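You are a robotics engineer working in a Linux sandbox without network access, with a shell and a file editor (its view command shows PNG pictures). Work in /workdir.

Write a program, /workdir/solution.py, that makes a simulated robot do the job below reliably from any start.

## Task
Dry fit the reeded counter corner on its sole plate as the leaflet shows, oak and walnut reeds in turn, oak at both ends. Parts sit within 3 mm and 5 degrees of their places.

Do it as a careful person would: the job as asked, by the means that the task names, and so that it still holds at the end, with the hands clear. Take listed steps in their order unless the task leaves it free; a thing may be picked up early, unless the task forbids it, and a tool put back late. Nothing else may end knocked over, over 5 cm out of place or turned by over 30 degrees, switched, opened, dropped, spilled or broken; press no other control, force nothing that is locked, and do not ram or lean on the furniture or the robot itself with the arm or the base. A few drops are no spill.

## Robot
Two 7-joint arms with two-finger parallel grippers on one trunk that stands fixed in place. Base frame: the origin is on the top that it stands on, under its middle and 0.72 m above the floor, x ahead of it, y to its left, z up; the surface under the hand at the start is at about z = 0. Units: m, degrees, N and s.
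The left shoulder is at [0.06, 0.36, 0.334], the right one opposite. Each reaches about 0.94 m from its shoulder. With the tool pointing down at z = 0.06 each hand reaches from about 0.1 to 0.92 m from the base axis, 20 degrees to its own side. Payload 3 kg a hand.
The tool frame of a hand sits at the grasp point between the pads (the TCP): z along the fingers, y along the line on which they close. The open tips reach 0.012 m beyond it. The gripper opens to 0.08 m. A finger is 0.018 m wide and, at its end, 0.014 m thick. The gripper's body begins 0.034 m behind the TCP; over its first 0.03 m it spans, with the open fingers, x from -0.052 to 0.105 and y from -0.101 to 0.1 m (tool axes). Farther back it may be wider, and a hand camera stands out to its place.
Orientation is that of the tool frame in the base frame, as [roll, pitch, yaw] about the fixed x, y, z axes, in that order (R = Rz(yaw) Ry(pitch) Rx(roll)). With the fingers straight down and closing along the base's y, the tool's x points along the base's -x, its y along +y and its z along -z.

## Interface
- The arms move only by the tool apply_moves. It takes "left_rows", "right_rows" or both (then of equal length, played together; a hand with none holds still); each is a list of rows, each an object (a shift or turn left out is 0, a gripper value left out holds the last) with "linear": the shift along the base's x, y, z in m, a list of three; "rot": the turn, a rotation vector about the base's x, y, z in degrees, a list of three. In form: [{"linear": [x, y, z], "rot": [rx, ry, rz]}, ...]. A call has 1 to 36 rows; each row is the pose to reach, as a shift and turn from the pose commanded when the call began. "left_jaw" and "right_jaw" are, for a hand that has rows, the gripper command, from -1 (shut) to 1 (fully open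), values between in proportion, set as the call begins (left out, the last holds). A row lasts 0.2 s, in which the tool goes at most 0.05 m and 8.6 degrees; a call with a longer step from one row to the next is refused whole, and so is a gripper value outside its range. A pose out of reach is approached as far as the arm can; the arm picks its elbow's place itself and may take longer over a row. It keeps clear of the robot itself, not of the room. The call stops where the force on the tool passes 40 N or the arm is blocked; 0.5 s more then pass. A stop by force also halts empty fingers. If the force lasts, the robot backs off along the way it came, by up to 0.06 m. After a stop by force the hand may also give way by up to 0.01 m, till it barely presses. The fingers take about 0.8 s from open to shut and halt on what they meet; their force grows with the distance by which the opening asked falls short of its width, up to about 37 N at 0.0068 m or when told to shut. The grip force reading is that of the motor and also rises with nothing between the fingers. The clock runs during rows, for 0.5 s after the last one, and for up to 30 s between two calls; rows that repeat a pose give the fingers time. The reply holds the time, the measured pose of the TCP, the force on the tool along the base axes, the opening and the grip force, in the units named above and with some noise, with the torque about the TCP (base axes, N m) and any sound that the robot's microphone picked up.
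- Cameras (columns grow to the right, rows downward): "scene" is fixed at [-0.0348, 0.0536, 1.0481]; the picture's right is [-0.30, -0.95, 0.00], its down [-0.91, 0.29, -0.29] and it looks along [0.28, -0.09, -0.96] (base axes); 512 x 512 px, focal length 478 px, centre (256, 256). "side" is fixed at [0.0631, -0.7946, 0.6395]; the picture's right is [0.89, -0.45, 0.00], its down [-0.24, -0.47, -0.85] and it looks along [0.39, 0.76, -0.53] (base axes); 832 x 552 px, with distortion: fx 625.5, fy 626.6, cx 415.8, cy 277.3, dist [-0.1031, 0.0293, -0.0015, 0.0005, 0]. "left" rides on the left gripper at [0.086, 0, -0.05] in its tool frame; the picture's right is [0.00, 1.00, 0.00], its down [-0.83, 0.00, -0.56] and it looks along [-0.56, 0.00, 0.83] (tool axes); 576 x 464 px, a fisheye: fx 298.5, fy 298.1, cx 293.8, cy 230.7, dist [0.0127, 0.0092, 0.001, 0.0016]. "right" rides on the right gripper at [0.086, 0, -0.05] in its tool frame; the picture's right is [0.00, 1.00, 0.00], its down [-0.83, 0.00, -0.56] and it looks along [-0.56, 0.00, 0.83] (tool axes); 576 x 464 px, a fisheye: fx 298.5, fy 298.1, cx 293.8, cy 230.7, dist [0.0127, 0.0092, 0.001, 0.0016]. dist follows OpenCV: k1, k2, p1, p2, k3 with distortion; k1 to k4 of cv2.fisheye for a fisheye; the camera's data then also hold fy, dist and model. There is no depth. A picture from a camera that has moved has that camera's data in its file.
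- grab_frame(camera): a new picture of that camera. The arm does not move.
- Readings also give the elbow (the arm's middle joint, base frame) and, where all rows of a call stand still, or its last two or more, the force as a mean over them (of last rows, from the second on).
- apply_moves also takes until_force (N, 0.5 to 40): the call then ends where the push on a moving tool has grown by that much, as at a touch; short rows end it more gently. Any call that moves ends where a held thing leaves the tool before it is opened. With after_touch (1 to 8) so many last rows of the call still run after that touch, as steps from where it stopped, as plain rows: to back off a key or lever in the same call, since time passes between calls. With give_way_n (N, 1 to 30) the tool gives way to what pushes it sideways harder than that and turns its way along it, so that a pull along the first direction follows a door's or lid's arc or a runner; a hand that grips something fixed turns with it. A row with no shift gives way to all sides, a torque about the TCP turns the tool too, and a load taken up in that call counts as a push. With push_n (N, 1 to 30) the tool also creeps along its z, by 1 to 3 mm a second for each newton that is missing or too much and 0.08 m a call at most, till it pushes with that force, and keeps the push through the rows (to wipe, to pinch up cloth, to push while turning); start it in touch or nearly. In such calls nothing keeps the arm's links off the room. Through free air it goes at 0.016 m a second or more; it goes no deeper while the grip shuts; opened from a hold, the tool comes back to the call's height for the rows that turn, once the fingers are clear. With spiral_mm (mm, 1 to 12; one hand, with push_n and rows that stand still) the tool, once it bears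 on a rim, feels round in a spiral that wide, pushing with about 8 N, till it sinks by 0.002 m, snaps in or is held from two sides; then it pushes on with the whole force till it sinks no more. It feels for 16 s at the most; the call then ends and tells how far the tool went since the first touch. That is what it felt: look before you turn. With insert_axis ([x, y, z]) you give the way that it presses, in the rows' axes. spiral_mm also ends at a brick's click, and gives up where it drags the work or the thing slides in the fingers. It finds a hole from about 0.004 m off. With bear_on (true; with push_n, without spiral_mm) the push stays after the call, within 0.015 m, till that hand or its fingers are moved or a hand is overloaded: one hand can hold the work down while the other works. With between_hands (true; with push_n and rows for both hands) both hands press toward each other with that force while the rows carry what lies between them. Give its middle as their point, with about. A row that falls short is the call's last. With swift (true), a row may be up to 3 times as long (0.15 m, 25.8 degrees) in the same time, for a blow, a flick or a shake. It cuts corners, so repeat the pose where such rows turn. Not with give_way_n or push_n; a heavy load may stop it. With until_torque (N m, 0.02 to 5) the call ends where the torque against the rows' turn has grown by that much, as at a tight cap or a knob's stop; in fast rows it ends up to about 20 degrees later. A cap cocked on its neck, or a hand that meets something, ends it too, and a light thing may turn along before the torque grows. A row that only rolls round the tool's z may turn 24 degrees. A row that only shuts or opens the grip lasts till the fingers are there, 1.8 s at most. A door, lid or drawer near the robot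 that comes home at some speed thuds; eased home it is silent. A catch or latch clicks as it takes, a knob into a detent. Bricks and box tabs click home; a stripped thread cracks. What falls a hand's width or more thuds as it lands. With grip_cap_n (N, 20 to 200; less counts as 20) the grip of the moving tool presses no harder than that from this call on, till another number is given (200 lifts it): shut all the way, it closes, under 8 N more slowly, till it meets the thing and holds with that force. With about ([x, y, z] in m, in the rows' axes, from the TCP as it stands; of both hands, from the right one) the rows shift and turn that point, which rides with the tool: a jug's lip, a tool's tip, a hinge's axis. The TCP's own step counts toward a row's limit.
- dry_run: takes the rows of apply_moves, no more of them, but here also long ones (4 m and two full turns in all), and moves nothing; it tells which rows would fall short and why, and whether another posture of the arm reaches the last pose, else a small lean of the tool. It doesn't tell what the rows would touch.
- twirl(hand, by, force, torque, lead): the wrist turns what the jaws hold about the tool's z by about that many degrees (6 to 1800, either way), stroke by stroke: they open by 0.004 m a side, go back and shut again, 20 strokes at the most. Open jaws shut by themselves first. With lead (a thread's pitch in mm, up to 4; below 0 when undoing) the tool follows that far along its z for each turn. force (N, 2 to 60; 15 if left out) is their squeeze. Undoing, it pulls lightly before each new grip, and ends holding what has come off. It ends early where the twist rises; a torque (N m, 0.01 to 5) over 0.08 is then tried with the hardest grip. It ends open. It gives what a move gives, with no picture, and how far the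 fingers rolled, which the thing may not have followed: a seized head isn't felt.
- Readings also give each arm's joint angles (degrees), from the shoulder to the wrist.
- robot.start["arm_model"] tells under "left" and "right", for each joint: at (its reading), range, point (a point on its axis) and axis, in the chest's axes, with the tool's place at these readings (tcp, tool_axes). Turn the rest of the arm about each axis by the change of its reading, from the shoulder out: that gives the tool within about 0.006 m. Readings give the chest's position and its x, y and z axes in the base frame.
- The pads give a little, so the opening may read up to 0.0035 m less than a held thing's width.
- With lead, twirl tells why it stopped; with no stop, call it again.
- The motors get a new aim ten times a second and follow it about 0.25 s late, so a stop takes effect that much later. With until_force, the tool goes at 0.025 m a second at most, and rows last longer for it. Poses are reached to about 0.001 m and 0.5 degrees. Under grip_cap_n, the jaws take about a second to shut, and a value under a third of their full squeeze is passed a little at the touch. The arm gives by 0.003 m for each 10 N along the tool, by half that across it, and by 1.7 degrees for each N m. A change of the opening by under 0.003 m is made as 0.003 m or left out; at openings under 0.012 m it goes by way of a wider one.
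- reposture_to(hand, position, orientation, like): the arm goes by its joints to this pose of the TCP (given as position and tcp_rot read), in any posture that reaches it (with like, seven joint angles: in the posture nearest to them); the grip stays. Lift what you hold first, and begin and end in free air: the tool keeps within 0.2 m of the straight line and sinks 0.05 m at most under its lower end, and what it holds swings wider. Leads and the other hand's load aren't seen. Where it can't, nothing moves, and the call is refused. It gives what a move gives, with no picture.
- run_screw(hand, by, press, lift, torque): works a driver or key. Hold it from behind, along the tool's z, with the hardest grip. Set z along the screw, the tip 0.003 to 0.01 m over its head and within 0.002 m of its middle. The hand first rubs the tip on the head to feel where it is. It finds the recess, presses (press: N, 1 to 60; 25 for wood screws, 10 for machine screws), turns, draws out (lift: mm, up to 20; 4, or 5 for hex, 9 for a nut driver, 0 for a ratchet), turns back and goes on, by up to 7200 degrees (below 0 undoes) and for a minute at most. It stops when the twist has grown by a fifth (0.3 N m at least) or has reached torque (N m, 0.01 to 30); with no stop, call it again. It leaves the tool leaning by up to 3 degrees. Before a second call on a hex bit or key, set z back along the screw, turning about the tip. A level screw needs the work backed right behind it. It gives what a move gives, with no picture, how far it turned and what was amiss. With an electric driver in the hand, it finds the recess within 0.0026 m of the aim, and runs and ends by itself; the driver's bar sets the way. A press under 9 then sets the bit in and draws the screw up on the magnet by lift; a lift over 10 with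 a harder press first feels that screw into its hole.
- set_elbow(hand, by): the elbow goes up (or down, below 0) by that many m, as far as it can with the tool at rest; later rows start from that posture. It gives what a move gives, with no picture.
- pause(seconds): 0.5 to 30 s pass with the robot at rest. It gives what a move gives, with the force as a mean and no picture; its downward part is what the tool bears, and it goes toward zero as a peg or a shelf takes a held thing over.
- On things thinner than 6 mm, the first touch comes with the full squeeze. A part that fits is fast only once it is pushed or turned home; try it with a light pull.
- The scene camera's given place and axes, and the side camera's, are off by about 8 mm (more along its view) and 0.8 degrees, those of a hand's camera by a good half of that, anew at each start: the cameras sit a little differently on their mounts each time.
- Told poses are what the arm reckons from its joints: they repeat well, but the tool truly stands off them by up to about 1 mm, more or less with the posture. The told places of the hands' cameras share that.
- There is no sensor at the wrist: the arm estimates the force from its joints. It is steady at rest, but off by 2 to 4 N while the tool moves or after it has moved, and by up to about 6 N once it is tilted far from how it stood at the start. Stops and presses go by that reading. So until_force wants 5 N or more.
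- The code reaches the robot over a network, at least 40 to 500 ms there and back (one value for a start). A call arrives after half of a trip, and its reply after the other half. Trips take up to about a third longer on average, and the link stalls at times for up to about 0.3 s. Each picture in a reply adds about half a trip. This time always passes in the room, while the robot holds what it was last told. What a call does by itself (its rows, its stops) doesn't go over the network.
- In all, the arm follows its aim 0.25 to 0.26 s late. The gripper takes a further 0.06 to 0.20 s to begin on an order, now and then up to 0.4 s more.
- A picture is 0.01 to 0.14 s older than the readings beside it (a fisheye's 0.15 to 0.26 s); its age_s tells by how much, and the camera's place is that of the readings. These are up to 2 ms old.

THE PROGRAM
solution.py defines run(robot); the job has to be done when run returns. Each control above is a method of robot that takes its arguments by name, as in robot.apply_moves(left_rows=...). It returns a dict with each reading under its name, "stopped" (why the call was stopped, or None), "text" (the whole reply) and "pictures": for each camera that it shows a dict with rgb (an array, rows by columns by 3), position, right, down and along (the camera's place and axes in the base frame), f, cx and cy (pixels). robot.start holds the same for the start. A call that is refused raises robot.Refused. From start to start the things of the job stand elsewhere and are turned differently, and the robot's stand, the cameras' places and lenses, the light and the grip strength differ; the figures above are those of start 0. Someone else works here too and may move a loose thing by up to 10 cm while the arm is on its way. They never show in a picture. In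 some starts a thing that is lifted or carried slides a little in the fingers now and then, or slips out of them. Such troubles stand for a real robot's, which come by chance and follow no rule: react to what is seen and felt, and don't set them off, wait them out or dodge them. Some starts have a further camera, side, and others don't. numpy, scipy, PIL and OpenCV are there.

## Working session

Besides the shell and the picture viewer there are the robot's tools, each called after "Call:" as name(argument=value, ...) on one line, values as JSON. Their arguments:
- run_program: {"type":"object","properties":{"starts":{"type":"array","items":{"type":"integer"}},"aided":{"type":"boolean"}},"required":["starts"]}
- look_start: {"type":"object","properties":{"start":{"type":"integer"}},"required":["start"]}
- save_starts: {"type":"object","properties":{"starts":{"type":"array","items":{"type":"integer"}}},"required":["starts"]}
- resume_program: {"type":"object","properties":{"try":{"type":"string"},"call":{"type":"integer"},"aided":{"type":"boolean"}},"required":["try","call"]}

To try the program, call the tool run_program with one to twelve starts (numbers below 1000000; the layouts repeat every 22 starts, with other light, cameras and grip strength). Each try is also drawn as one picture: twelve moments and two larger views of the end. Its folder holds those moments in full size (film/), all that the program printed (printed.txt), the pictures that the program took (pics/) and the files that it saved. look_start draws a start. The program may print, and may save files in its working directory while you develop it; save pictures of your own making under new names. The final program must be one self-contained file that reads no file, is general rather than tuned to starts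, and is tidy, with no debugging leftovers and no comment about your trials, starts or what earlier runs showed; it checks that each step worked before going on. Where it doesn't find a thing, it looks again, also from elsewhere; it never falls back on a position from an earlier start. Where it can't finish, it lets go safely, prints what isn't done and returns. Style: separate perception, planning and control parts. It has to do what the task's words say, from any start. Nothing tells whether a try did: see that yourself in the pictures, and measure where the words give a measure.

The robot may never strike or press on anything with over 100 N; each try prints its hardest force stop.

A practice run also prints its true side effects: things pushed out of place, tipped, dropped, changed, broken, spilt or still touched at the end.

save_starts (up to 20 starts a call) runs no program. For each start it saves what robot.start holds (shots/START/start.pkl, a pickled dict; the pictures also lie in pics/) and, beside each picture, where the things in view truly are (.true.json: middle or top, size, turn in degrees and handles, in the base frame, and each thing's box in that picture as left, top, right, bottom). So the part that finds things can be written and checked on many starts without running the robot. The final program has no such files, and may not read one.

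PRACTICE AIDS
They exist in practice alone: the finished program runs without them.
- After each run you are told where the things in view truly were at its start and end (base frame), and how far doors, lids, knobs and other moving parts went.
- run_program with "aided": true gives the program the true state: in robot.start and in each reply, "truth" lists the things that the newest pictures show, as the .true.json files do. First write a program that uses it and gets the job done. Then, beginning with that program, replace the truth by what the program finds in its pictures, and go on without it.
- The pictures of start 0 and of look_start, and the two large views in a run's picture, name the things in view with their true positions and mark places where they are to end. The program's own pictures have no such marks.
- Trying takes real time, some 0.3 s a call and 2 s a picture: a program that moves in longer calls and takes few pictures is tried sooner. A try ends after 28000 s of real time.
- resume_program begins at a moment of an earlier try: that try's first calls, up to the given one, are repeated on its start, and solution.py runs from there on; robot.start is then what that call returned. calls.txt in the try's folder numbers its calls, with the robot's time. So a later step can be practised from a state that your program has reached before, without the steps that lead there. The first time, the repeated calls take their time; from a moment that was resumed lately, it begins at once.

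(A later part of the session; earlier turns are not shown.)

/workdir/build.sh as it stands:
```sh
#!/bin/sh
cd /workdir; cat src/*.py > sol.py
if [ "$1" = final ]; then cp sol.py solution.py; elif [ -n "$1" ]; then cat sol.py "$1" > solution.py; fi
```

```bash
cd /workdir; cat src/20_perception.py src/30_search.py
```

```text
# =============================================================================
# Perception: pictures
# =============================================================================

# Each material's range of hue (degrees), saturation and brightness, in log colour ratios against the bench top.
MATERIALS = {"plywood": ((52, 66), (0.21, 0.49), (-0.7, 1.2)),
             "oak": ((55, 68), (0.45, 0.92), (-1.1, 0.9)),
             "oak board": ((47, 58), (0.40, 0.75), (-1.1, 0.5)),
             "walnut": ((20, 55), (0.25, 0.98), (-3.0, -0.22)),
             "beech": ((49, 62), (0.28, 0.60), (-1.0, 0.8)),
             "fibreboard": ((40, 50), (0.30, 0.56), (-1.1, 0.6)),
             "card": ((47, 59), (0.32, 0.70), (-0.9, 0.7)),
             "paper": ((-200, 200), (-1.0, 0.17), (0.2, 3.0))}


def lookup(image, pixels):
    """Values of an image at a two-dimensional array of sub-pixel places."""
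    return cv2.remap(image, pixels.astype(np.float32), None, cv2.INTER_LINEAR, borderMode=cv2.BORDER_REPLICATE)


class Lens:
    """A hand's fisheye camera, with what has been learnt of how it sits on its mount."""

    def __init__(self, picture):
        self.focal = np.array([picture["f"], picture["fy"]])
        self.centre = np.array([picture["cx"], picture["cy"]])
        self.bending = np.r_[picture["dist"][::-1], 1.0]
        self.size = np.array(picture["rgb"].shape[1::-1])
        self.error = EYE
        self.bench_colour = None
        grid = np.stack(np.meshgrid(*[np.arange(0, n, 2) for n in self.size]), -1)
        self.coarse_rays = self.rays(grid)

    def project(self, points):
        across = length(points[..., :2]) + 1e-12
        angle = np.arctan2(across, points[..., 2])
        scale = angle * np.polyval(self.bending, angle * angle) / across
        return points[..., :2] * scale[..., None] * self.focal + self.centre

    def rays(self, pixels):
        flat = (pixels - self.centre) / self.focal
        angle = bent = length(flat)
        for _ in range(6):
            angle = bent / np.polyval(self.bending, angle * angle)
        return np.concatenate([unit(flat) * np.sin(angle)[..., None], np.cos(angle)[..., None]], -1)

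    def covers(self, pixels, border=6):
        inside = np.abs(pixels - (self.size - 1) / 2) < (self.size - 1) / 2 - border
        return inside[..., 0] & inside[..., 1] & (length(pixels - self.centre) < 1.06 * self.focal[0] - border)


class View:
    """One picture of a hand's camera, with the pose of the tool and the robot's parts at that moment."""

    def __init__(self, picture, lens, opening, links):
        axes = np.array([picture["right"], picture["down"], picture["along"]]).T
        self.told = pose(picture["position"], Rotation.from_matrix(axes).as_matrix())
        self.tool = self.told @ inverse(CAMERA_MOUNT)
        self.lens = lens
        self.robot = (fingers(opening).grown(1 * MM) + PALM[:2]).placed(self.tool) + links
        self.image = cv2.GaussianBlur(picture["rgb"].astype(np.float32), (0, 0), 0.7)
        if lens.bench_colour is None:
            lens.bench_colour = self._bench_colour()

    @property
    def camera(self):
        return self.told @ self.lens.error

    @property
    def eye(self):
        return self.camera[:3, 3]

    def project(self, points):
        return self.lens.project(carry(inverse(self.camera), points))

    def _bench_colour(self):
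        """The log colour of the bench top, which is cooler than what stands on it and darker than the leaflet."""
        spots = lattice(np.arange(0.1, 0.6, 0.01), np.arange(-0.4, 0.4, 0.01), [0])
        colours = np.log(self.colours(spots[self.sees(spots, Boxes())]) + 4)
        warmth = colours[:, 0] - colours[:, 2]
        return np.median(colours[warmth < np.percentile(warmth, 40)], 0)

    def colours(self, points):
        return lookup(self.image, self.project(points)[None])[0] if len(points) else np.zeros((0, 3))

    def likeness(self, material, colours=None):
        """From 0 to 1, how much each pixel, or each of the given colours, looks like a material."""
        logs = np.log((self.image if colours is None else colours) + 4) - self.lens.bench_colour
        red, yellow = np.moveaxis(-np.diff(logs), -1, 0)
        measures = np.degrees(np.arctan2(yellow, red)), np.hypot(red, yellow), logs[..., 1]
        like = 1.0
        for values, (low, high), blur in zip(measures, MATERIALS[material], (2.5, 0.04, 0.1)):
            like = like * ramp(values, low - blur, low + blur) * ramp(-values, -high - blur, -high + blur)
        return like

    def sees(self, points, blockers, slack=1 * MM):
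        """Which points lie in the picture with neither the robot nor a blocker in front of them."""
        seen = self.lens.covers(self.project(points))
        rays = points[seen] - self.eye
        seen[seen] = (self.robot + blockers).hits(self.eye, unit(rays)) > length(rays) - slack
        return seen

    def depths(self, boxes):
        """A half-size picture of the distance to the nearest of the boxes."""
        rays = self.lens.coarse_rays
        return boxes.placed(inverse(self.camera)).hits(np.zeros(3), rays.reshape(-1, 3)).reshape(rays.shape[:2])


# =============================================================================
# Perception: fitting a model's edges to pictures
# =============================================================================

@dataclass
class Trace:
    """Edges found in one view: the model's points, the normals there and the pixels found."""
    view: View
    points: np.ndarray
    normals: np.ndarray
    pixels: np.ndarray
    weights: np.ndarray
    sharp: np.ndarray

    def misses(self, frame):
        """How many pixels each edge lies from the model, and how that changes as the model's point moves."""
        world = carry(frame, self.points)
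        along = dot(self.view.project(world[:, None] + np.r_[np.zeros((1, 3)), 1e-5 * np.eye(3)]),
                    self.normals[:, None])
        return world, dot(self.pixels, self.normals) - along[:, 0], (along[:, 1:] - along[:, :1]) / 1e-5


def visible_edges(view, thing, blockers):
    """Those samples of a thing's edges that a view should show, with the way out of the thing at each."""
    shape = thing.shape
    edges = shape.edges @ thing.pose[:3, :3].T
    edges[:, 0] += thing.pose[:3, 3]
    facing = dot(edges[:, 2:], view.eye - edges[:, :1]) > 0
    outline = facing[:, 0] != facing[:, 1]
    index = np.flatnonzero(np.where(shape.rims, facing[:, 0], outline))
    if shape is STUD:
        blockers = blockers + thing.boxes.grown(-1.6 * MM)
    index = index[view.sees(edges[index, 0], blockers)]
    outward = edges[index, 3] + np.where(shape.rims[index, None], 0.0, edges[index, 2])
    return index, edges[index, 0], edges[index, 1], outward, outline[index]


def trace_edges(view, thing, blockers, doubt):
    """Look for each visible edge of a thing within `doubt` metres of where it should be."""
    shape = thing.shape
    index, world, tangents, outward, outline = visible_edges(view, thing, blockers)
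    if len(index) < 8:
        return None
    pixels = view.project(world)
    along = view.project(world + 1e-4 * tangents) - pixels
    weights = np.minimum(1.0, length(along) * shape.spacing / 1e-4 / 2.5)
    along = unit(along)
    normals = along[:, ::-1] * (1, -1)
    normals *= np.sign(dot(view.project(world + 1e-4 * outward) - pixels, normals))[:, None]

    reach = np.clip(doubt * view.lens.focal[0] / np.median(length(world - view.eye)), 2.0, 16.0)
    steps = np.arange(-np.ceil(reach) - 3, np.ceil(reach) + 3.1, 0.5)
    line = pixels[:, None] + normals[:, None] * steps[:, None]
    colours = sum(lookup(view.image, line + k * along[:, None]) for k in (-1, 0, 1)) / 3
    slopes = 2 * gaussian_filter1d(colours, 1.0, axis=1, order=1) / (colours.mean((1, 2))[:, None, None] + 10)
    inside = np.roll(colours, 4, 1)
    darkening = np.maximum(-slopes[..., :2].mean(-1), 0)
    if shape.bright:
        strength = darkening
    else:
        like = view.likeness(shape.material, inside)
        own = unit((inside * (like[..., None] + 0.01)).sum(1))[:, None]
        shading = dot(slopes, own)
        tinting = length(slopes - shading[..., None] * own)
        strength = np.where(outline[:, None], np.hypot(2.5 * tinting, 0.3 * shading), darkening) * (0.3 + 0.7 * like)

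    peaks = (strength >= np.roll(strength, 1, 1)) & (strength > np.roll(strength, -1, 1)) & (np.abs(steps) <= reach)
    best = (peaks * strength * np.exp(-0.5 * (steps / (0.7 * reach)) ** 2)).argmax(1).clip(1, len(steps) - 2)
    rows = np.arange(len(best))
    before, top, after = (strength[rows, best + k] for k in (-1, 0, 1))
    offsets = steps[best] + 0.25 * np.clip((before - after) / (before - 2 * top + after - 1e-9), -1, 1)
    sharp = ramp(top, 0.025, 0.07) * peaks[rows, best]
    return Trace(view, shape.edges[index, 0], normals, pixels + normals * offsets[:, None], weights, sharp)


def trust(trace, misses, tolerance):
    """Weights that fade out faint edges and strays; neighbouring samples err alike, so each counts little."""
    return trace.weights * trace.sharp / (1 + (misses / tolerance) ** 2) ** 2


def tolerance_of(misses):
    return max(0.7, 2.0 * np.median(np.abs(misses)))


def narrowing(doubt):
    return [doubt, doubt / 1.5, doubt / 2.5, min(doubt / 4, 1.5 * MM), min(doubt / 4, 1 * MM)]


@dataclass
class Fit:
    """A fitted pose, the share of its visible edges that the pictures bear out, and how many those are."""
    pose: np.ndarray
    support: float
    count: float

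    def holds(self, support=0.5):
        return self.support > support and self.count > 8


def support_of(traces, frame):
    total = sum(t.weights.sum() for t in traces)
    borne = sum((t.weights * t.sharp * ramp(-np.abs(t.misses(frame)[1]), -1.6, -0.8)).sum() for t in traces)
    return Fit(frame, borne / max(total, 1e-9), total)


def fit_pose(views, thing, blockers, freedom, doubt, frame=None):
    """Move a thing until its edges lie on those of the views.

    `freedom` tells how far it may be expected to shift (m) and turn (degrees) along and about
    the axes of `frame`, which by default are the base's axes through its middle.
    """
    frame = pose(thing.middle) if frame is None else frame
    stiffness = np.diag(1 / np.maximum(np.r_[freedom[:3], np.radians(freedom[3:])], 1e-7) ** 2)
    start, moved, traces = inverse(frame) @ thing.pose, EYE, []
    for reach in narrowing(doubt):
        now = thing.at(frame @ moved @ start)
        traces = [t for t in (trace_edges(v, now, blockers, reach) for v in views) if t]
        for _ in range(3 if traces else 0):
            matrix, vector = stiffness.copy(), -stiffness @ untwist(moved)
            for trace in traces:
                world, misses, slopes = trace.misses(frame @ moved @ start)
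                slopes = slopes @ frame[:3, :3]
                rows = np.c_[slopes, np.cross(carry(inverse(frame), world), slopes)]
                weighted = rows.T * trust(trace, misses, tolerance_of(misses))
                matrix, vector = matrix + weighted @ rows, vector + weighted @ misses
            moved = twist(np.linalg.solve(matrix, vector)) @ moved
    return support_of(traces, frame @ moved @ start)


def resting(distance, degrees):
    """The freedom of a thing that stays flat on what bears it."""
    return (distance, distance, 0, 0, 0, degrees)


def calibrate(views, plate, blockers):
    """Learn how a camera sits on its mount from views of the sole plate, and return the plate's fit."""
    lens = views[0].lens
    stiffness = np.diag(1 / np.r_[[0.008] * 3, np.radians([0.8] * 3), 1.0, 1.0, 1.0] ** 2)
    frame, middle = plate.pose, pose(plate.middle)
    for doubt in (12 * MM, 4 * MM):
        traces = []
        for view in views:
            alone = fit_pose([view], plate.at(frame), blockers, (doubt, doubt, doubt / 2, 0.7, 0.7, 4), doubt)
            if alone.holds(0.7) and alone.count > 120:
                traces.append(trace_edges(view, plate.at(alone.pose), blockers, 1 * MM))
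        if len(traces) < 3:
            return Fit(frame, 0.0, 0.0)
        for _ in range(8):
            matrix, vector = stiffness.copy(), -stiffness @ np.r_[untwist(lens.error), 0, 0, 0]
            tolerance = tolerance_of(np.concatenate([trace.misses(frame)[1] for trace in traces]))
            for trace in traces:
                world, misses, slopes = trace.misses(frame)
                camera = trace.view.camera
                local = slopes @ camera[:3, :3]
                rows = np.c_[-local, -np.cross(carry(inverse(camera), world), local),
                             slopes[:, :2], np.cross(world - middle[:3, 3], slopes)[:, 2]]
                weighted = rows.T * trust(trace, misses, tolerance)
                matrix, vector = matrix + weighted @ rows, vector + weighted @ misses
            step = np.linalg.solve(matrix, vector)
            lens.error = lens.error @ twist(step[:6])
            frame = middle @ twist(np.r_[step[6:8], 0, 0, 0, step[8]]) @ inverse(middle) @ frame
    return support_of(traces, frame)


# =============================================================================
# Perception: finding things
# =============================================================================

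class Evidence:
    """For each cell of a block of space, how well the views agree that a material not yet accounted for fills it."""

    def __init__(self, depths, known, material, low, high, step):
        self.low, self.step, self.known = low, step, known
        self.maps = [(view, depth, *self._ballot(view, depth, material)) for view, depth in depths.items()]
        self.values = np.zeros(np.ceil((high - low) / step).astype(int) + 2, np.float32)
        self.strides = np.array(self.values.strides) // self.values.itemsize
        coarse = np.zeros(self.values.shape, bool)
        coarse[::2, ::2, ::2] = True
        self._fill(coarse)
        self._fill(maximum_filter(self.values > 0.2, 3) & ~coarse)

    @staticmethod
    def _ballot(view, depth, material):
        """Each pixel's vote and its weight, which is low where another thing may be the cause of what it shows."""
        colours = view.image[::2, ::2]
        like = view.likeness(material, colours)
        tall = np.max([view.likeness(other, colours) for other in ("oak", "walnut", "plywood")], 0)
        return like, like * np.where(np.isfinite(depth), 0.4, 1.0) + (1 - like) * (1 - 0.7 * tall)

    def _fill(self, chosen):
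        cells = np.argwhere(chosen)
        cells = cells[cells[:, 2] * self.step + self.low[2] > 0]
        for some in np.array_split(cells, 1 + len(cells) // 20000):
            points = some * self.step + self.low
            values = self._poll(points)
            likely = np.flatnonzero(values > 0.1)
            near = self.known[self.known.distances(points[likely[::16]]).min(0, initial=1.0) < 0.04]
            values[likely] *= near.distances(points[likely]).min(1, initial=1.0) > 3 * MM
            self.values[tuple(some.T)] = values

    def _poll(self, points):
        votes, voters = np.zeros(len(points)), np.full(len(points), 0.4)
        for view, depth, likes, weights in self.maps:
            index = np.flatnonzero(voters - 4 * votes < 2.0)
            pixels = view.project(points[index])
            inside = view.lens.covers(pixels)
            index, (column, row) = index[inside], np.rint(pixels[inside] / 2).astype(int).T
            away = length(points[index] - view.eye)
            weight = weights[row, column] * np.minimum(1.0, (0.45 / away) ** 2) * (depth[row, column] > away - 4 * MM)
            votes[index] += weight * likes[row, column]
            voters[index] += weight
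        return votes / voters

    def seeds(self, height, border, stride):
        """The cells at a height, and not within a border, where the material may well be."""
        level, rim = round((height - self.low[2]) / self.step), int(border / self.step) + 1
        cells = rim + stride * np.argwhere(self.values[rim:-rim:stride, rim:-rim:stride, level] > 0.3)
        return np.c_[cells, np.full(len(cells), level)]

    def about(self, cells, offsets):
        """The mean evidence at the offsets from each of the cells."""
        index = (cells @ self.strides)[:, None] + np.rint(offsets / self.step).astype(int) @ self.strides
        return self.values.take(index, mode="clip").mean(1)


def plain_attitudes(shape):
    """The ways in which a thing may rest on the bench at the origin."""
    width, thickness, height = shape.size
    if shape not in BARS:
        limit = 180 if shape in ARCS else 40 if shape is LEAFLET else 90
        return [turn("z", a) for a in range(-limit, limit, 4)]
    headings, rolls = ((0,), (0,)) if shape.round else (range(0, 180, 15), (0, 90))
    return ([shift(z=height / 2 + RACK_FLOOR * (shape in REEDS)) @ turn("z", a) for a in headings]
            + [shift(z=(width if roll else thickness) / 2) @ turn("z", a) @ turn("x", 90) @ turn("z", roll)
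               for roll in rolls for a in range(0, 180, 10)])


def awkward_attitudes(shape):
    """The ways in which a thing may lie on others or lean against them."""
    _, thickness, height = shape.size
    if shape in ARCS:
        return [shift(z=z * MM) @ turn("z", a) @ shift(STUD_RADIUS) @ turn("xy", tilt) @ shift(-STUD_RADIUS)
                for z, tilts in ((12, ((6, 0), (-6, 0), (0, 15), (0, -15))), (26, ((0, 0), (12, 0), (-12, 0))),
                                 (55, ((24, 0), (-24, 0))), (110, ((0, 0),)))
                for tilt in tilts for a in range(0, 360, 6)]
    return [shift(z=z) @ turn("z", a) @ turn("x", 90 - slope) @ turn("z", roll)
            for z in np.arange(thickness / 2 + 7 * MM, 0.135, 7 * MM) for slope in (0, 15, 30, 45, 60, 75, 90)
            for roll in ((0,) if shape.round else (0, 90)) for a in range(0, 360 if 0 < slope < 90 else 180, 12)
            if z > 0.45 * height * np.sin(np.radians(slope))]


def guesses(depths, known, shape, attitudes, region):
    """Poses, the likeliest first, at which a shape covers its material and is not surrounded by it."""
    heights = np.array([carry(attitude, np.r_[shape.skin, shape.halo])[:, 2] for attitude in attitudes])
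    border = length(shape.halo - shape.skin[0]).max()
    low, high = np.array(region[0::2]), np.array(region[1::2])
    evidence = Evidence(depths, known, shape.material, np.r_[low - border, heights.min()],
                        np.r_[high + border, heights.max()], 3 * MM if shape in BARS + ARCS else 8 * MM)
    outward = unit(shape.halo - shape.skin[length(shape.halo[:, None] - shape.skin).argmin(1)])
    seeds, frames, scores = {}, [], []
    for attitude in attitudes:
        skin, halo = carry(attitude, shape.skin), carry(attitude, shape.halo[outward @ attitude[2, :3] > -0.5])
        level = round(skin[0, 2], 3)
        if level not in seeds:
            seeds[level] = evidence.seeds(level, border, 1 if shape in BARS else 2)
        cover = evidence.about(seeds[level], skin - skin[0])
        cells, cover = seeds[level][cover > 0.3], cover[cover > 0.3]
        score = cover - 0.6 * evidence.about(cells, halo - skin[0])
        for k in np.argsort(-score)[:max(10, 6000 // len(attitudes))]:
            frames.append(pose((cells[k] * evidence.step + evidence.low - skin[0]) * (1, 1, 0)) @ attitude)
            scores.append(score[k])
    return [frames[k] for k in np.argsort(scores)[::-1] if scores[k] > 0.15]


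def mismatch(one, other):
    """How far two things of one shape are from filling the same room."""
    points, others = carry(one.pose, one.shape.skin), carry(other.pose, other.shape.skin)
    return length(points[:, None] - others).min(1).max()


def telling_views(views, thing, blockers, count=6):
    """The views that show a thing best: near and little hidden."""
    skin = carry(thing.pose, thing.shape.skin)
    worth = np.array([view.sees(skin, blockers).mean() ** 2 / length(thing.middle - view.eye) for view in views])
    return [views[k] for k in np.argsort(-worth)[:count] if worth[k] > 0.15 * worth.max()]


def colour_match(views, material, points, blockers):
    """How much those of the points that the views show look like a material."""
    likes = [view.likeness(material, view.colours(points[view.sees(points, blockers)])) for view in views]
    return sum(like.sum() for like in likes) / max(1, sum(len(like) for like in likes))


def set_down(thing, others):
    """An upright bar near the bench, at the height of the bench or of the rack's floor."""
    foot = thing.boxes.lowest().min()
    if thing.shape not in BARS or lean_of(thing.pose) > 1 or foot > RACK_HEIGHT:
        return thing
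    below = thing.pose[None, :3, 3] * (1, 1, 0) + 2 * MM * UP
    bearers = [other.shape for other in others if other.boxes.distances(below).min() == 0]
    if any(shape is not RACK for shape in bearers):
        return thing
    return thing.at(raised(thing.pose, (RACK_FLOOR if bearers else 0.0) - foot))


def examine(views, thing, others, doubt):
    """Fit a thing to several views: as it rests where that explains them, or else in any pose."""
    blockers, thing = boxes_of(others), set_down(thing, others)
    views = telling_views(views, thing, blockers)
    fit = fit_pose(views, thing, blockers, resting(doubt, 12), doubt)
    if thing.shape in LOOSE and len(views) > 1 and 0.3 < fit.support < 0.93:
        free = fit_pose(views, thing.at(fit.pose), blockers, (6 * MM,) * 3 + (10,) * 3, doubt)
        free = fit_pose(views, thing.at(free.pose), blockers, (3 * MM,) * 3 + (5,) * 3, doubt / 2)
        if free.support > fit.support + 0.05 and thing.at(free.pose).boxes.lowest().min() > -4 * MM:
            fit = free
    colour = colour_match(views, thing.shape.material, carry(fit.pose, thing.shape.skin), blockers)
    return Fit(fit.pose, fit.support * ramp(colour, 0.15, 0.6), fit.count)


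def overlaps(thing, others):
    """Whether a thing takes room that one of the others has; holes aside."""
    solid = [other for other in others if not (thing.shape in BARS and lean_of(thing.pose) < 10
                                               and other.shape in ARCS + (RACK,))
             and not (thing.shape in ARCS and other.fitted)]
    return thing.boxes.gaps(boxes_of(solid)).min(initial=1.0) < -6 * MM


class Search:
    """Finds things in a set of views; what is known already is taken to hide and to explain what lies there."""

    def __init__(self, views, known):
        self.views, self.known = views, list(known)
        self.depths = {view: view.depths(view.robot + boxes_of(known)) for view in views}

    def _accept(self, thing):
        self.known.append(thing)
        for view, depth in self.depths.items():
            np.minimum(depth, view.depths(thing.boxes), out=depth)

    def _candidates(self, shape, attitudes, region, count):
        """Things of a shape that might be there, a few for each place and no two of them alike."""
        chosen, middles, apart = [], np.zeros((0, 3)), 7 * MM if shape in BARS + ARCS else 16 * MM
        for frame in guesses(self.depths, boxes_of(self.known), shape, attitudes, region):
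            thing, middle = Thing(shape, frame), carry(frame, shape.skin.mean(0))
            near = np.flatnonzero(length(middles - middle) < max(shape.size[0], 20 * MM))
            if len(near) < 3 and all(mismatch(thing, chosen[k]) > apart for k in near):
                chosen, middles = chosen + [thing], np.r_[middles, [middle]]
                yield thing
            if len(chosen) == count:
                return

    def _round(self, shape, attitudes, region, wanted, support):
        rated = []
        for thing in self._candidates(shape, attitudes, region, 3 * wanted + 30):
            sure = [other for rating, other in rated if rating > 0.8]
            if len(sure) == wanted:
                break
            if not overlaps(thing, self.known + sure):
                fit = examine(self.views, thing, self.known, 7 * MM if shape in BARS else 12 * MM)
                if fit.holds(support):
                    rated.append((fit.support, thing.at(fit.pose)))
        found = []
        for _, thing in sorted(rated, key=lambda pair: -pair[0]):
            if len(found) < wanted and not overlaps(thing, self.known):
                self._accept(thing)
                found.append(thing)
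        return found

    def find(self, shape, wanted, region, awkward=False):
        """Up to so many things of a shape within (x0, x1, y0, y1)."""
        attitudes = awkward_attitudes(shape) if awkward else plain_attitudes(shape)
        found = []
        while len(found) < wanted:
            more = self._round(shape, attitudes, region, wanted - len(found), 0.6 if shape in BARS else 0.45)
            if not more:
                break
            found += more
        return found

    def rough_plate(self, region):
        """The sole plate, before the cameras are calibrated: the bored arc that has no dowel holes."""
        unbored = np.array([on_arc(DOWEL_RADIUS, a, PLATE_HEIGHT)[:3, 3] for a in DOWEL_ANGLES])
        best, best_rating = None, 0.35
        for thing in self._candidates(PLATE, plain_attitudes(PLATE), region, 9):
            views = telling_views(self.views, thing, Boxes(), 3)
            fits = [fit_pose([view], thing, Boxes(), (0.02, 0.02, 0.006, 1, 1, 5), 12 * MM) for view in views]
            rating = sum(fit.support * colour_match([view], "plywood", carry(fit.pose, unbored), Boxes())
                         for view, fit in zip(views, fits)) / 3
            if rating > best_rating:
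                best, best_rating = thing.at(fit_pose(views, thing, Boxes(), resting(0.02, 5), 12 * MM).pose), rating
        return best
```

```bash
cd /workdir; cat src/35_room.py src/40_motion.py src/60_control.py hook_collect.py
```

```text
# =============================================================================
# Planning: the room
# =============================================================================

UNSEEN = Boxes.spanning((-150, 1000, -900, 900, 0, 130), (450, 1000, -900, 900, 0, 310))


class Room:
    """What stands where, as far as it is known."""

    def __init__(self):
        self.things = []
        self.surveyed = False

    def of(self, shape):
        return [thing for thing in self.things if thing.shape is shape]

    @property
    def plate(self):
        return self.of(PLATE)[0]

    def others(self, *things):
        return [thing for thing in self.things if thing not in things]

    def obstacles(self, *without):
        """Boxes about everything but the given things, with more room about what is known less well."""
        sets = [CAMERA_POST] + [thing.boxes.grown(BERTHS.get(thing.shape, 0.0)) for thing in self.others(*without)]
        if self.of(PLATE):
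            sides = Boxes.spanning((-500, 1500, 880, 1000, 0, 1500), (-500, 1500, -1000, -880, 0, 1500))
            sets += [BRACKETS.placed(self.plate.pose), sides.placed(shift(y=self.plate.middle[1]))]
        if not self.surveyed:
            sets.append(UNSEEN[:1] if self.of(LEAFLET) else UNSEEN)
        return Boxes.joined(sets)


BERTHS = {LEAFLET: 6 * MM, CARTON: 5 * MM, RACK: 2 * MM}


# =============================================================================
# Planning: motions of an arm
# =============================================================================

TRAVEL_HEIGHT = 0.15


def posture_cost(model, postures, present):
    """Low for postures that are far from the joints' ends, little twisted and near the present one."""
    cramp = (np.clip(25 - model.margins(postures), 0, None) ** 2).sum(-1) / 300
    return cramp + 0.5 * (postures[..., [2, 4]] ** 2).sum(-1) + 0.04 * ((postures - present) ** 2).sum(-1)


@dataclass
class Reach:
    """A posture from which the tool can go straight down by `rise`."""
    joints: np.ndarray
    rise: float
    cost: float


class Space:
    """The room that one arm has to move in, given the obstacles and where the other arm is."""

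    def __init__(self, model, present, obstacles, other_centres, other_radii, barred=()):
        self.model, self.present, self.obstacles, self.barred = model, present, obstacles, barred
        self.other_centres, self.other_radii = other_centres, other_radii

    def _ball_gaps(self, centres, radii):
        """The gaps of balls from the room and from the other arm."""
        points = centres.reshape(-1, 3)
        close = self.obstacles[self.obstacles.distances(points[::7]).min(0) < 0.25]
        room = np.minimum(close.distances(points).min(1, initial=1.0), points[:, 2])
        arm = (length(points[:, None] - self.other_centres) - self.other_radii).min(1)
        return room.reshape(centres.shape[:-1]) - radii, arm.reshape(centres.shape[:-1]) - radii

    def link_gap(self, joints):
        """Above zero where the links are safely clear; the hand is only checked against the robot."""
        links = self.model.ball_links
        room, arm = self._ball_gaps(self.model.balls(joints)[:, links > 1], self.model.ball_radii[links > 1])
        room = room[:, links[links > 1] < 7]
        return np.min([room.min(1) - 10 * MM, arm.min(1) - 30 * MM, self.model.own_gap(joints)], 0)

    def travel_gap(self, joints, load):
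        """Above zero where the arm, the hand and its load (a thing in the tool's frame) may swing freely."""
        links, tools = self.model.ball_links, self.model.forward(joints)
        centres, radii = self.model.balls(joints)[:, links > 1], self.model.ball_radii[links > 1]
        carried = PALM + fingers(JAW_OPEN)
        if load:
            core = carry(load.pose, load.shape.skin)
            centres = np.concatenate([centres, times(tools[:, None, :3, :3], core) + tools[:, None, :3, 3]], 1)
            radii = np.r_[radii, np.full(len(core), load.shape.size[0] / 2)]
            carried = carried + load.boxes
        room, arm = self._ball_gaps(centres, radii)
        height = carried.placed(tools).lowest().reshape(len(joints), -1).min(1)
        return np.min([room.min(1) - 15 * MM, arm.min(1) - 35 * MM, self.model.own_gap(joints),
                       height - TRAVEL_HEIGHT + 20 * MM], 0)

    def _ranked(self, tool):
        postures = self.model.postures(tool)
        postures = postures[self.model.margins(postures).min(1) > 3]
        postures = postures[self.model.own_gap(postures) > 0]
        costs = posture_cost(self.model, postures, self.present)
        order = np.argsort(costs)
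        return postures[order], costs[order]

    def _open(self, joints):
        return all(np.abs(joints - barred).max() > 0.2 for barred in self.barred)

    def stand(self, tool, load=None):
        """The best posture for a tool pose in free air, or None."""
        postures, costs = self._ranked(tool)
        for first in range(0, len(postures), 24):
            some = postures[first:first + 24]
            for k in np.flatnonzero(self.travel_gap(some, load) > 0):
                if self._open(some[k]):
                    return Reach(some[k], 0.0, costs[first + k])
        return None

    def descent(self, tool, rise):
        """The best way to come down on a tool pose from `rise` above it, or None."""
        postures, costs = self._ranked(tool)
        tried = []
        for first in range(0, len(postures), 24):
            some = postures[first:first + 24]
            for k in np.flatnonzero(self.link_gap(some) > 0):
                if len(tried) > 5 or any(np.abs(some[k] - other).max() < 0.25 for other in tried):
                    continue
                tried.append(some[k])
                track = self.model.follow(some[k], [raised(tool, h) for h in np.linspace(0, rise, 4)[1:]])
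                if (track is not None and self.model.margins(track).min() > 3 and self._open(track[-1])
                        and self.link_gap(track).min() > 0):
                    return Reach(track[-1], rise, max(costs[first + k], posture_cost(self.model, track[-1], self.present)))
        return None

    def route(self, goal, load, rng, direct=True):
        """Postures through which the arm can swing to the goal in straight lines of its joints, or None."""
        start = self.present
        least = min(0.0, self.travel_gap(np.array([start, goal]), load).min() - 4 * MM)

        def free(a, b):
            return self.travel_gap(np.linspace(a, b, 3 + int(np.abs(b - a).max() / 0.07)), load).min() >= least

        def span(*postures):
            return length(np.diff(postures, axis=0)).sum()

        if direct and free(start, goal):
            return self._split(start, goal)
        outward, inward = [], []
        for spread in (0.15, 0.3, 0.5, 0.8, 1.2):
            vias = start + rng.uniform(-0.1, 1.1, (150, 1)) * (goal - start) + rng.normal(0, spread, (150, 7))
            vias = vias[self.model.margins(vias).min(1) > 8]
            vias = vias[self.travel_gap(vias, load) > 10 * MM] if len(vias) else vias
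            for via in sorted(vias, key=lambda v: span(start, v, goal))[:25]:
                first, second = free(start, via), free(via, goal)
                if first and second:
                    return self._split(start, via) + self._split(via, goal)
                outward += [via] * int(first)
                inward += [via] * int(second)
            for a, b in sorted(itertools.product(outward, inward), key=lambda ab: span(start, *ab, goal))[:40]:
                if free(a, b):
                    return self._split(start, a) + self._split(a, b) + self._split(b, goal)
        return None

    def _split(self, start, end):
        """Cut a swing into pieces in which the tool neither bows out nor sags more than the robot allows."""
        places = self.model.forward(np.linspace(start, end, 13))[:, :3, 3]
        bow = length(places - np.linspace(places[0], places[-1], 13)).max()
        if bow < 0.16 and places[:, 2].min() > places[[0, -1], 2].min() - 0.035:
            return [end]
        return self._split(start, (start + end) / 2) + self._split((start + end) / 2, end)


def viewpoint(target, azimuth, distance, slope=26.0):
    """The tool pose at which the camera, facing along an azimuth, sees a target `slope` degrees off the vertical."""
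    tool = turn("z", azimuth) @ turn("y", 26.0 - slope) @ TOOL_DOWN
    ray = carry(turn("z", azimuth) @ turn("y", -slope), -UP)
    return pose(target - distance * ray - carry(tool, CAMERA_MOUNT[:3, 3])) @ tool


# =============================================================================
# Control
# =============================================================================

class Mishap(Exception):
    """A step did not go as planned."""


class Arm:
    """One arm with its gripper and camera. Tool poses are given in the frame that the camera's data use."""

    ROW_TIME = 0.2

    def __init__(self, robot, readings, hand):
        self.robot, self.readings, self.hand = robot, readings, hand
        self.model = ArmModel(robot.start, hand)
        self.lens = None
        self.bias = np.zeros(3)
        self.barred = []

    def _call(self, control, **arguments):
        self.readings.update(control(**arguments))

    def _read(self, name):
        return np.array(self.readings[f"{self.hand}_{name}"])

    @property
    def joints(self):
        return np.radians(self._read("joint angles"))

    @property
    def tool(self):
        rotation = Rotation.from_euler("xyz", self._read("tcp_rot"), degrees=True).as_matrix()
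        return pose(self._read("position") + self.bias, rotation)

    @property
    def opening(self):
        return float(self._read("grip_width"))

    @property
    def force(self):
        return self._read("ft_force")

    def links(self, farthest=7):
        """Cubes about the links, for masking them out of pictures."""
        keep = self.model.ball_links <= farthest
        return Boxes.around(self.model.balls(self.joints)[keep], 0.85 * self.model.ball_radii[keep])

    def swing(self, joints):
        """Go to a posture by the joints. Raises robot.Refused where the robot finds no way."""
        tool = self.model.forward(joints)
        angles = Rotation.from_matrix(tool[:3, :3]).as_euler("xyz", degrees=True)
        self._call(self.robot.reposture_to, hand=self.hand, position=(tool[:3, 3] - self.bias).tolist(),
                   orientation=angles.tolist(), like=np.degrees(joints).tolist())
        if self.readings["stopped"] or length(self.tool[:3, 3] - tool[:3, 3]) > 15 * MM:
            raise Mishap(f"the {self.hand} arm was held up on its way")

    def _rows(self, legs):
        """Rows along straight legs, each given as its end pose and its speed."""
        start = here = self.tool
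        rows = []
        for end, speed in legs:
            step = difference(here, end)
            count = max(1, int(np.ceil(max(length(step[:3]) / (speed * self.ROW_TIME), length(step[3:]) / 0.1))))
            for share in np.arange(1, count + 1) / count:
                rotation = Rotation.from_rotvec(share * step[3:]).as_matrix() @ here[:3, :3]
                row = difference(start, pose(here[:3, 3] + share * step[:3], rotation))
                rows.append({"linear": row[:3].tolist(), "rot": np.degrees(row[3:]).tolist()})
            here = end
        return rows

    def can_glide(self, end):
        text = self.robot.dry_run(**{f"{self.hand}_rows": self._rows([(end, 0.2)])})["text"]
        return "fall short" not in text

    def glide(self, *legs, opening=None, wait=0, **options):
        """Set the jaws, wait so many rows, then move in straight lines. Tells whether the move was stopped."""
        rows = [{"linear": [0.0, 0.0, 0.0]}] * wait + self._rows(legs)
        options[f"{self.hand}_rows"] = rows + rows[-1:] * (len(rows) < 36)
        if opening is not None:
            options[f"{self.hand}_jaw"] = float(np.clip(2 * opening / JAW_OPEN - 1, -1, 1))
        self._call(self.robot.apply_moves, **options)
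        return bool(self.readings["stopped"])

    def reach(self, *legs, **options):
        """Glide, and insist on getting there."""
        stopped = self.glide(*legs, **options)
        if stopped or length(difference(self.tool, legs[-1][0])[:3]) > 4 * MM:
            raise Mishap(f"the {self.hand} hand did not get where it was sent")

    def set_jaws(self, opening):
        self.glide(opening=opening, wait=2 + int(abs(opening - self.opening) / JAW_OPEN * 5))

    def look(self, other):
        """Let the arm come to rest and take a picture."""
        self._call(self.robot.pause, seconds=0.5)
        picture = self.robot.grab_frame(camera=self.hand)["pictures"][self.hand]
        self.lens = self.lens or Lens(picture)
        view = View(picture, self.lens, self.opening, self.links(5) + other.links() + CAMERA_POST)
        self.bias = view.tool[:3, 3] - self._read("position")
        return view


class Rig:
    """Both arms. One works at a time while the other rests at its side."""

    def __init__(self, robot, room):
        self.robot, self.room = robot, room
        readings = dict(robot.start)
        self.arms = {hand: Arm(robot, readings, hand) for hand in HANDS}
        self.rests = {hand: self._rest(arm.model) for hand, arm in self.arms.items()}
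        self.rng = np.random.default_rng(0)

    @staticmethod
    def _rest(model):
        place = model.shoulder * (1, 1, 0) + (0.2, model.side * 0.23, 0.46)
        postures = model.postures(pose(place) @ turn("z", -30 * model.side) @ TOOL_DOWN)
        return postures[posture_cost(model, postures, postures).argmin()]

    def other(self, arm):
        return self.arms[HANDS[arm.hand == "left"]]

    def is_resting(self, arm):
        return length(arm.tool[:3, 3] - arm.model.forward(self.rests[arm.hand])[:3, 3]) < 0.02

    def space(self, arm, obstacles, other_resting=True):
        other = self.other(arm)
        joints = self.rests[other.hand] if other_resting else other.joints
        return Space(arm.model, arm.joints, obstacles, other.model.balls(joints), other.model.ball_radii, arm.barred)

    def swing(self, arm, joints, load=None):
        for attempt in range(4):
            space = self.space(arm, self.room.obstacles(), other_resting=False)
            try:
                route = space.route(joints, load, self.rng, direct=attempt == 0)
                if route is None:
                    break
                for posture in route:
                    arm.swing(posture)
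                return
            except self.robot.Refused:
                continue
        arm.barred.append(joints)
        raise Mishap(f"the {arm.hand} arm finds no way")

    def rest(self, arm):
        if not self.is_resting(arm):
            self.swing(arm, self.rests[arm.hand])

    def travel(self, arm, joints, load=None):
        self.rest(self.other(arm))
        self.swing(arm, joints, load)

    def look(self, arm):
        return arm.look(self.other(arm))



import pickle, time
def run(robot):
    room = Room(); rig = Rig(robot, room); views = []; raw = []
    t0 = time.time()
    def look(arm, tag):
        v = rig.look(arm); views.append(v)
        raw.append(dict(tag=tag, hand=arm.hand, rgb=v.raw, opening=arm.opening, robot=(v.robot.frames, v.robot.halves), joints={h: a.joints for h, a in rig.arms.items()}))
    init = View.__init__
    def init2(self, picture, *a):
        init(self, picture, *a); self.raw = picture
    View.__init__ = init2
    def save():
        pickle.dump(dict(raw=raw, start={k: v for k, v in robot.start.items() if k != 'pictures'}), open('views.pkl', 'wb'))
    def look_at(arm, target, azimuth, distance, tag):
        options = sorted(itertools.product((0, 15, -15, 30, -30), (0, 0.06, 0.12), (26, 8, 42)), key=lambda o: abs(o[0]) / 20 + o[1] / 0.05 + abs(o[2] - 26) / 12)
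        for turn_by, more, slope in options:
            reach = rig.space(arm, room.obstacles()).stand(viewpoint(np.array(target), azimuth + turn_by, distance + more, slope))
            if reach and reach.cost < 3:
                try:
                    rig.travel(arm, reach.joints); look(arm, tag)
                    return
                except Mishap as e:
                    print(e)
        print('no view', arm.hand, target, azimuth)
    for arm in rig.arms.values():
        arm.glide((raised(arm.tool, 0.38 - arm.tool[2, 3]), 0.2))
    for arm in rig.arms.values():
        rig.rest(arm)
    for arm in rig.arms.values():
        s = arm.model.side
        look(arm, 'rest')
        for target, az in (((0.36, s*0.47, 0), -s*100), ((0.42, s*0.47, 0), s*10), ((0.27, s*0.47, 0), s*130), ((0.3, s*0.15, 0), -s*120), ((0.42, s*0.15, 0), -s*10)):
            look_at(arm, target, az, 0.45, 'survey')
    search = Search(views, [])
    best = None
    for thing in search.candidates(PLATE, (0.05, 0.7, -0.6, 0.6), count=6):
        if best is None and abs(abs(heading(thing.pose)) - 180) < 25 and 0.2 < thing.middle[0] < 0.36 and abs(thing.middle[1]) < 0.26:
            best = thing
    middle = best.middle if best else np.array([0.28, 0, 0])
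    for arm in list(rig.arms.values())[::-1]:
        s = arm.model.side
        for az in (-s*90, -s*10, s*70):
            look_at(arm, middle, az, 0.29, 'plate')
    save()
```

```bash
cd /workdir; cat data.py t9.py t11.py par.sh tr.py; python3 tr.py 0; ls runs; ls runs/007_start0; cat runs/007_start0/calls.txt | head -20
```

```text
import pickle,time,glob,sys,numpy as np,cv2
from sol import *
import sol
np.set_printoptions(suppress=True,linewidth=200,precision=3)
def load(path):
    d=pickle.load(open(path if path.endswith('.pkl') else f'runs/{path}/views.pkl','rb')); L={}; V=[]
    for e in d['raw']:
        L.setdefault(e['hand'],Lens(e['rgb']))
        v=View(e['rgb'],L[e['hand']],e['opening'],Boxes(*e['robot'])[8:]); v.tag=e['tag']; v.hand=e['hand']; V.append(v)
    return V,d
COL={'stud':(0,255,0),'dowel':(255,0,255),'oak reed':(255,255,0),'walnut reed':(255,0,0)}
def draw(v,things,scale=1,gain=None,hide=True):
    gain=gain or 110/np.median(v.image)
    im=cv2.resize(np.clip(v.image*min(gain,2.5),0,255).astype(np.uint8),None,fx=scale,fy=scale,interpolation=cv2.INTER_CUBIC)
    for t in things:
        for p in v.project(visible_edges(v,t,boxes_of([o for o in things if o is not t and hide]))[1]): cv2.circle(im,tuple(((p+.5)*scale-.5).round().astype(int)),0,COL.get(t.shape.name,(0,255,255)))
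    return im
def sheet(ims,cols,name):
    ims=list(ims); ims+= [np.zeros_like(ims[0])]*(-len(ims)%cols)
    cv2.imwrite('v/'+name,np.vstack([np.hstack(ims[i:i+cols]) for i in range(0,len(ims),cols)])[...,::-1])
from tr import truth as _truth
SH={'curved top rib':RIB,'curved oak cap':CAP,'oak reed':OAK_REED,'walnut reed':WALNUT_REED,'plywood stud':STUD,'beech dowel':DOWEL}
def truth(st):
    out=[]
    for t in _truth(st%22):
        sh=SH[t['name']]; c=np.array(t['centre'])
        if sh in ARCS: T=pose(c*(1,1,0))@turn('z',t['yaw']-90)@shift(-.1442)
        elif t['tilt']<45: T=pose(c)@turn('z',t['yaw'])
        else: T=pose(c)
        th=Thing(sh,T); th.tilt=t['tilt']; th.yaw=t['yaw']; out.append(th)
    return out
RUNS=sorted(p.split('/')[1] for p in glob.glob('runs/00[78]_*/views.pkl'))
def stno(run): return int(run.split('start')[1])
def calibrated(run):
    V,d=load(run); import os
    f=f'runs/{run}/cal.pkl'
    if not os.path.exists(f):
        plate=Search(V[:12],[]).rough_plate((0.05,.7,-.6,.6))
        for h in HANDS: fit=calibrate([v for v in V if v.hand==h],plate,Boxes()); print(run,h,'%.2f'%fit.support,plate.at(fit.pose).middle*1e3,round(heading(fit.pose),2))
        pickle.dump(({v.hand:v.lens.error for v in V},fit.pose),open(f,'wb'))
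    e,P=pickle.load(open(f,'rb'))
    for v in V: v.lens.error=e[v.hand]
    return V,Thing(PLATE,P)
SHN={s.name:s for s in (PLATE,RIB,CAP,STUD,OAK_REED,WALNUT_REED,DOWEL,RACK,CARTON,LEAFLET)}
def things(run): return [Thing(SHN[n],p) for n,p in pickle.load(open(f'runs/{run}/things.pkl','rb'))]
from data import *
STOCK={LEAFLET:1,CARTON:2,RACK:2,RIB:1,CAP:1,OAK_REED:5,WALNUT_REED:4,STUD:4,DOWEL:3}
for run in sys.argv[1:] or RUNS:
    t0=time.time(); V,plate=calibrated(run); y=plate.middle[1]; S=Search(V,[plate]); T=truth(stno(run)); line=run+' %.0fs '%(time.time()-t0)
    for awk in (False,True):
      for sh,n in STOCK.items():
        n-=sum(k.shape is sh for k in S.known)
        if n==0 or (awk and sh not in LOOSE): continue
        t0=time.time(); F=S.find(sh,n,(0.02,.72,y-.59,y+.59) if sh is not LEAFLET else (.45,.8,y-.25,y+.25),awk)
        line+='|%s%s %d/%d %.0fs'%('AWK ' if awk else '',sh.name[:4],len(F),n,time.time()-t0)
    print(line); line='     '
    for k in S.known:
        B=[o for o in S.known if o is not k]; f=examine(V,k,B,3*MM)
        same=[length(t.middle-k.middle) for t in T if t.shape is k.shape]
        if f.support<.8 or (same and min(same)>.003 and k.shape is not DOWEL) or (k.shape in BARS and 1<lean_of(k.pose)<89): line+='%s sup %.2f err %.0f lean %.0f %s; '%(k.shape.name,f.support,min(same or [0])*1e3,lean_of(k.pose),k.middle)
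    print(line,flush=True)
    pickle.dump([(t.shape.name,t.pose) for t in S.known],open(f'runs/{run}/things.pkl','wb'))
from data import *
for run in sys.argv[1:]:
    V,plate=calibrated(run); S=Search(V,[plate]); y=plate.middle[1]; s=run
    for c in S._candidates(LEAFLET,plain_attitudes(LEAFLET),(.4,.75,y-.45,y+.45),3):
        vs=telling_views(V,c,Boxes()); f=fit_pose(vs,c,Boxes(),resting(.012,12),.012); s+=' | %s %d %.2f %.2f'%((f.pose[:2,3]-plate.middle[:2]).round(3),heading(f.pose),f.support,colour_match(vs,'paper',carry(f.pose,LEAFLET.skin),Boxes()))
    print(s)
    if run in('008_start7','008_start8'):
        for v in V:
            g=fit_pose([v],plate,Boxes(),(.01,.01,.01,0,0,3),4*MM); print('   ',v.hand[0],v.tag,(plate.at(g.pose).middle-plate.middle).round(4)*1e3,'%.2f %d'%(g.support,g.count))
#!/bin/bash
# par.sh script args... : split the args over two processes
export OMP_NUM_THREADS=1 OPENBLAS_NUM_THREADS=1; s=$1; shift; a=("$@"); n=$(( (${#a[@]}+1)/2 ))
python3 $s "${a[@]:0:n}" > o1.txt 2>&1 & python3 $s "${a[@]:n}" > o2.txt 2>&1; wait; cat o1.txt o2.txt
import json,glob,sys
def truth(s):
    T={}
    for f in glob.glob(f'shots/{s}/pics/*.true.json'):
        for t in json.load(open(f))['things']:
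            T[(t['name'],tuple(t.get('centre',t.get('top',[]))))]=t
    return sorted(T.values(),key=lambda t:t['name'])
if __name__=='__main__':
    for s in map(int,sys.argv[1:]):
        print('==',s, [f.split('_')[-1][:-4] for f in glob.glob(f'shots/{s}/pics/*.png')])
        T=truth(s)
        for t in T:
            if 'reed' in t['name'] and t['tilt']==0: continue
            print('  ',t['name'],t.get('centre'),t['size'],t['yaw'],t['tilt'],t.get('foot_top_z'),{k:v for k,v in t.items() if k not in('name','centre','size','yaw','tilt','foot_top_z','box')} or '')
        print('   reeds',len([t for t in T if 'reed' in t['name']]))
== 0 ['scene', 'left', 'right', 'side']
   beech dowel [0.19, -0.055, 0.014] [0.012, 0.012, 0.028] 136.0 0 [0.0, 0.028] 
   curved oak cap [0.19, -0.176, 0.011] [0.273, 0.098, 0.022] 9.0 0 [0.0, 0.022] 
   curved top rib [0.205, 0.225, 0.009] [0.273, 0.098, 0.018] -107.0 0 [0.0, 0.018] 
   plywood stud [0.51, -0.134, 0.051] [0.04, 0.018, 0.102] -85.0 0 [0.0, 0.102] 
   plywood stud [0.52, -0.395, 0.051] [0.04, 0.018, 0.102] -24.0 0 [0.0, 0.102] 
   plywood stud [0.426, -0.026, 0.051] [0.04, 0.018, 0.102] 167.0 0 [0.0, 0.102] 
   plywood stud [0.309, -0.127, 0.032] [0.04, 0.018, 0.102] -147.0 88 [0.021, 0.043] 
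   reeds 9
003_start21
004_start21
005_start21
006_start21
007_start0
007_start1
007_start19
008_start11
008_start12
008_start14
008_start18
008_start20
008_start5
008_start7
008_start8
cal.pkl
calls.txt
film
film.png
pics
printed.txt
solution.py
things.pkl
views.pkl
1 1.2 s apply_moves
2 2.8 s apply_moves
3 5.8 s reposture_to
4 9.1 s reposture_to
5 10.4 s pause
6 10.7 s grab_frame
7 13.3 s reposture_to
8 14.6 s pause
9 14.9 s grab_frame
10 18.8 s reposture_to
11 20.1 s pause
12 20.4 s grab_frame
13 24.4 s reposture_to
14 25.7 s pause
15 26.0 s grab_frame
16 31.8 s reposture_to
17 33.1 s pause
18 33.4 s grab_frame
19 37.5 s reposture_to
20 38.8 s pause
```

View /workdir/start0/pics/000_side.png

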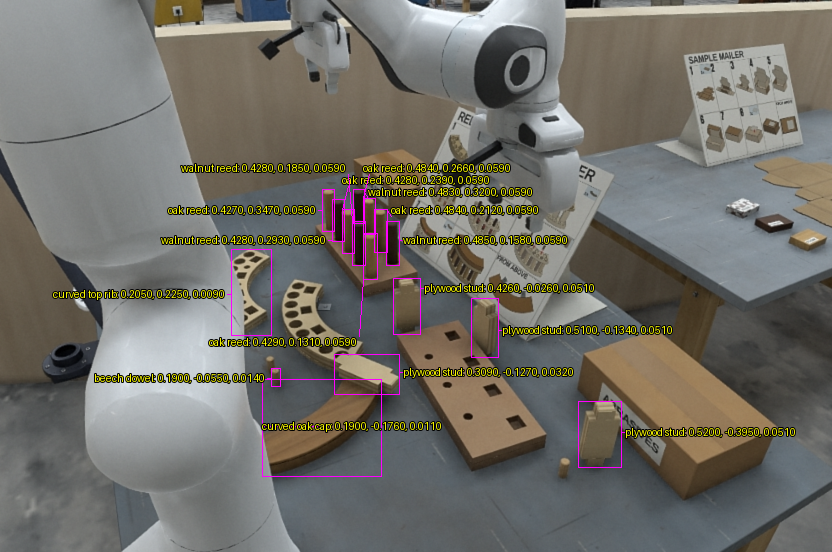

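```bash
cd /workdir; ls v | head -80; ls runs/*/things.pkl; sed -i 's/(.45,.8,y-.25,y+.25)/(.4,.75,y-.45,y+.45)/' t9.py; ./build.sh; timeout 560 ./par.sh t9.py 007_start1 007_start19 008_start5 008_start7 008_start8 008_start11
```

```text
a.png
b.png
runs/007_start0/things.pkl
runs/007_start1/things.pkl
runs/007_start19/things.pkl
runs/008_start11/things.pkl
runs/008_start12/things.pkl
runs/008_start14/things.pkl
runs/008_start18/things.pkl
runs/008_start20/things.pkl
runs/008_start5/things.pkl
runs/008_start7/things.pkl
runs/008_start8/things.pkl
007_start1 2s |leaf 1/1 8s|cart 2/2 1s|rack 2/2 2s|top  1/1 2s|cap 1/1 2s|oak  5/5 13s|waln 4/4 8s|stud 4/4 19s|dowe 3/3 11s
     leaflet sup 0.68 err 0 lean 0 [0.609 0.227 0.132]; rack sup 0.72 err 0 lean 0 [ 0.388 -0.076  0.013]; top rib sup 0.95 err 3 lean 0 [0.143 0.607 0.009]; walnut reed sup 0.78 err 2 lean 0 [0.389 0.504 0.059]; stud sup 0.86 err 5 lean 90 [ 0.535 -0.063  0.024]; stud sup 0.73 err 2 lean 0 [0.293 0.038 0.051]; stud sup 0.76 err 1 lean 0 [ 0.399 -0.252  0.052]; stud sup 0.71 err 2 lean 2 [0.487 0.194 0.052]; dowel sup 0.88 err 77 lean 2 [ 0.482 -0.144  0.017]; dowel sup 0.79 err 4 lean 2 [ 0.474 -0.221  0.017]; dowel sup 0.76 err 33 lean 0 [ 0.445 -0.21   0.014]; 
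007_start19 3s |leaf 1/1 5s|cart 2/2 2s|rack 2/2 2s|top  1/1 2s|cap 1/1 2s|oak  5/5 8s|waln 4/4 11s|stud 4/4 10s|dowe 3/3 4s
     
008_start5 3s |leaf 1/1 8s|cart 2/2 2s|rack 2/2 3s|top  1/1 2s|cap 1/1 2s|oak  5/5 8s|waln 4/4 8s|stud 4/4 13s|dowe 3/3 4s
     leaflet sup 0.80 err 0 lean 0 [ 0.665 -0.025  0.132]; 
008_start7 3s |leaf 1/1 8s|cart 2/2 2s|rack 2/2 2s|top  1/1 2s|cap 1/1 2s|oak  5/5 9s|waln 4/4 9s|stud 4/4 11s|dowe 3/3 3s
     
008_start8 3s |leaf 1/1 7s|cart 2/2 1s|rack 2/2 1s|top  1/1 2s|cap 1/1 2s|oak  5/5 7s|waln 4/4 7s|stud 4/4 11s|dowe 3/3 3s
     
008_start11 3s |leaf 1/1 9s|cart 2/2 2s|rack 2/2 1s|top  1/1 2s|cap 1/1 2s|oak  5/5 14s|waln 4/4 8s|stud 4/4 14s|dowe 3/3 3s
     leaflet sup 0.76 err 0 lean 0 [0.644 0.11  0.132]; 
```

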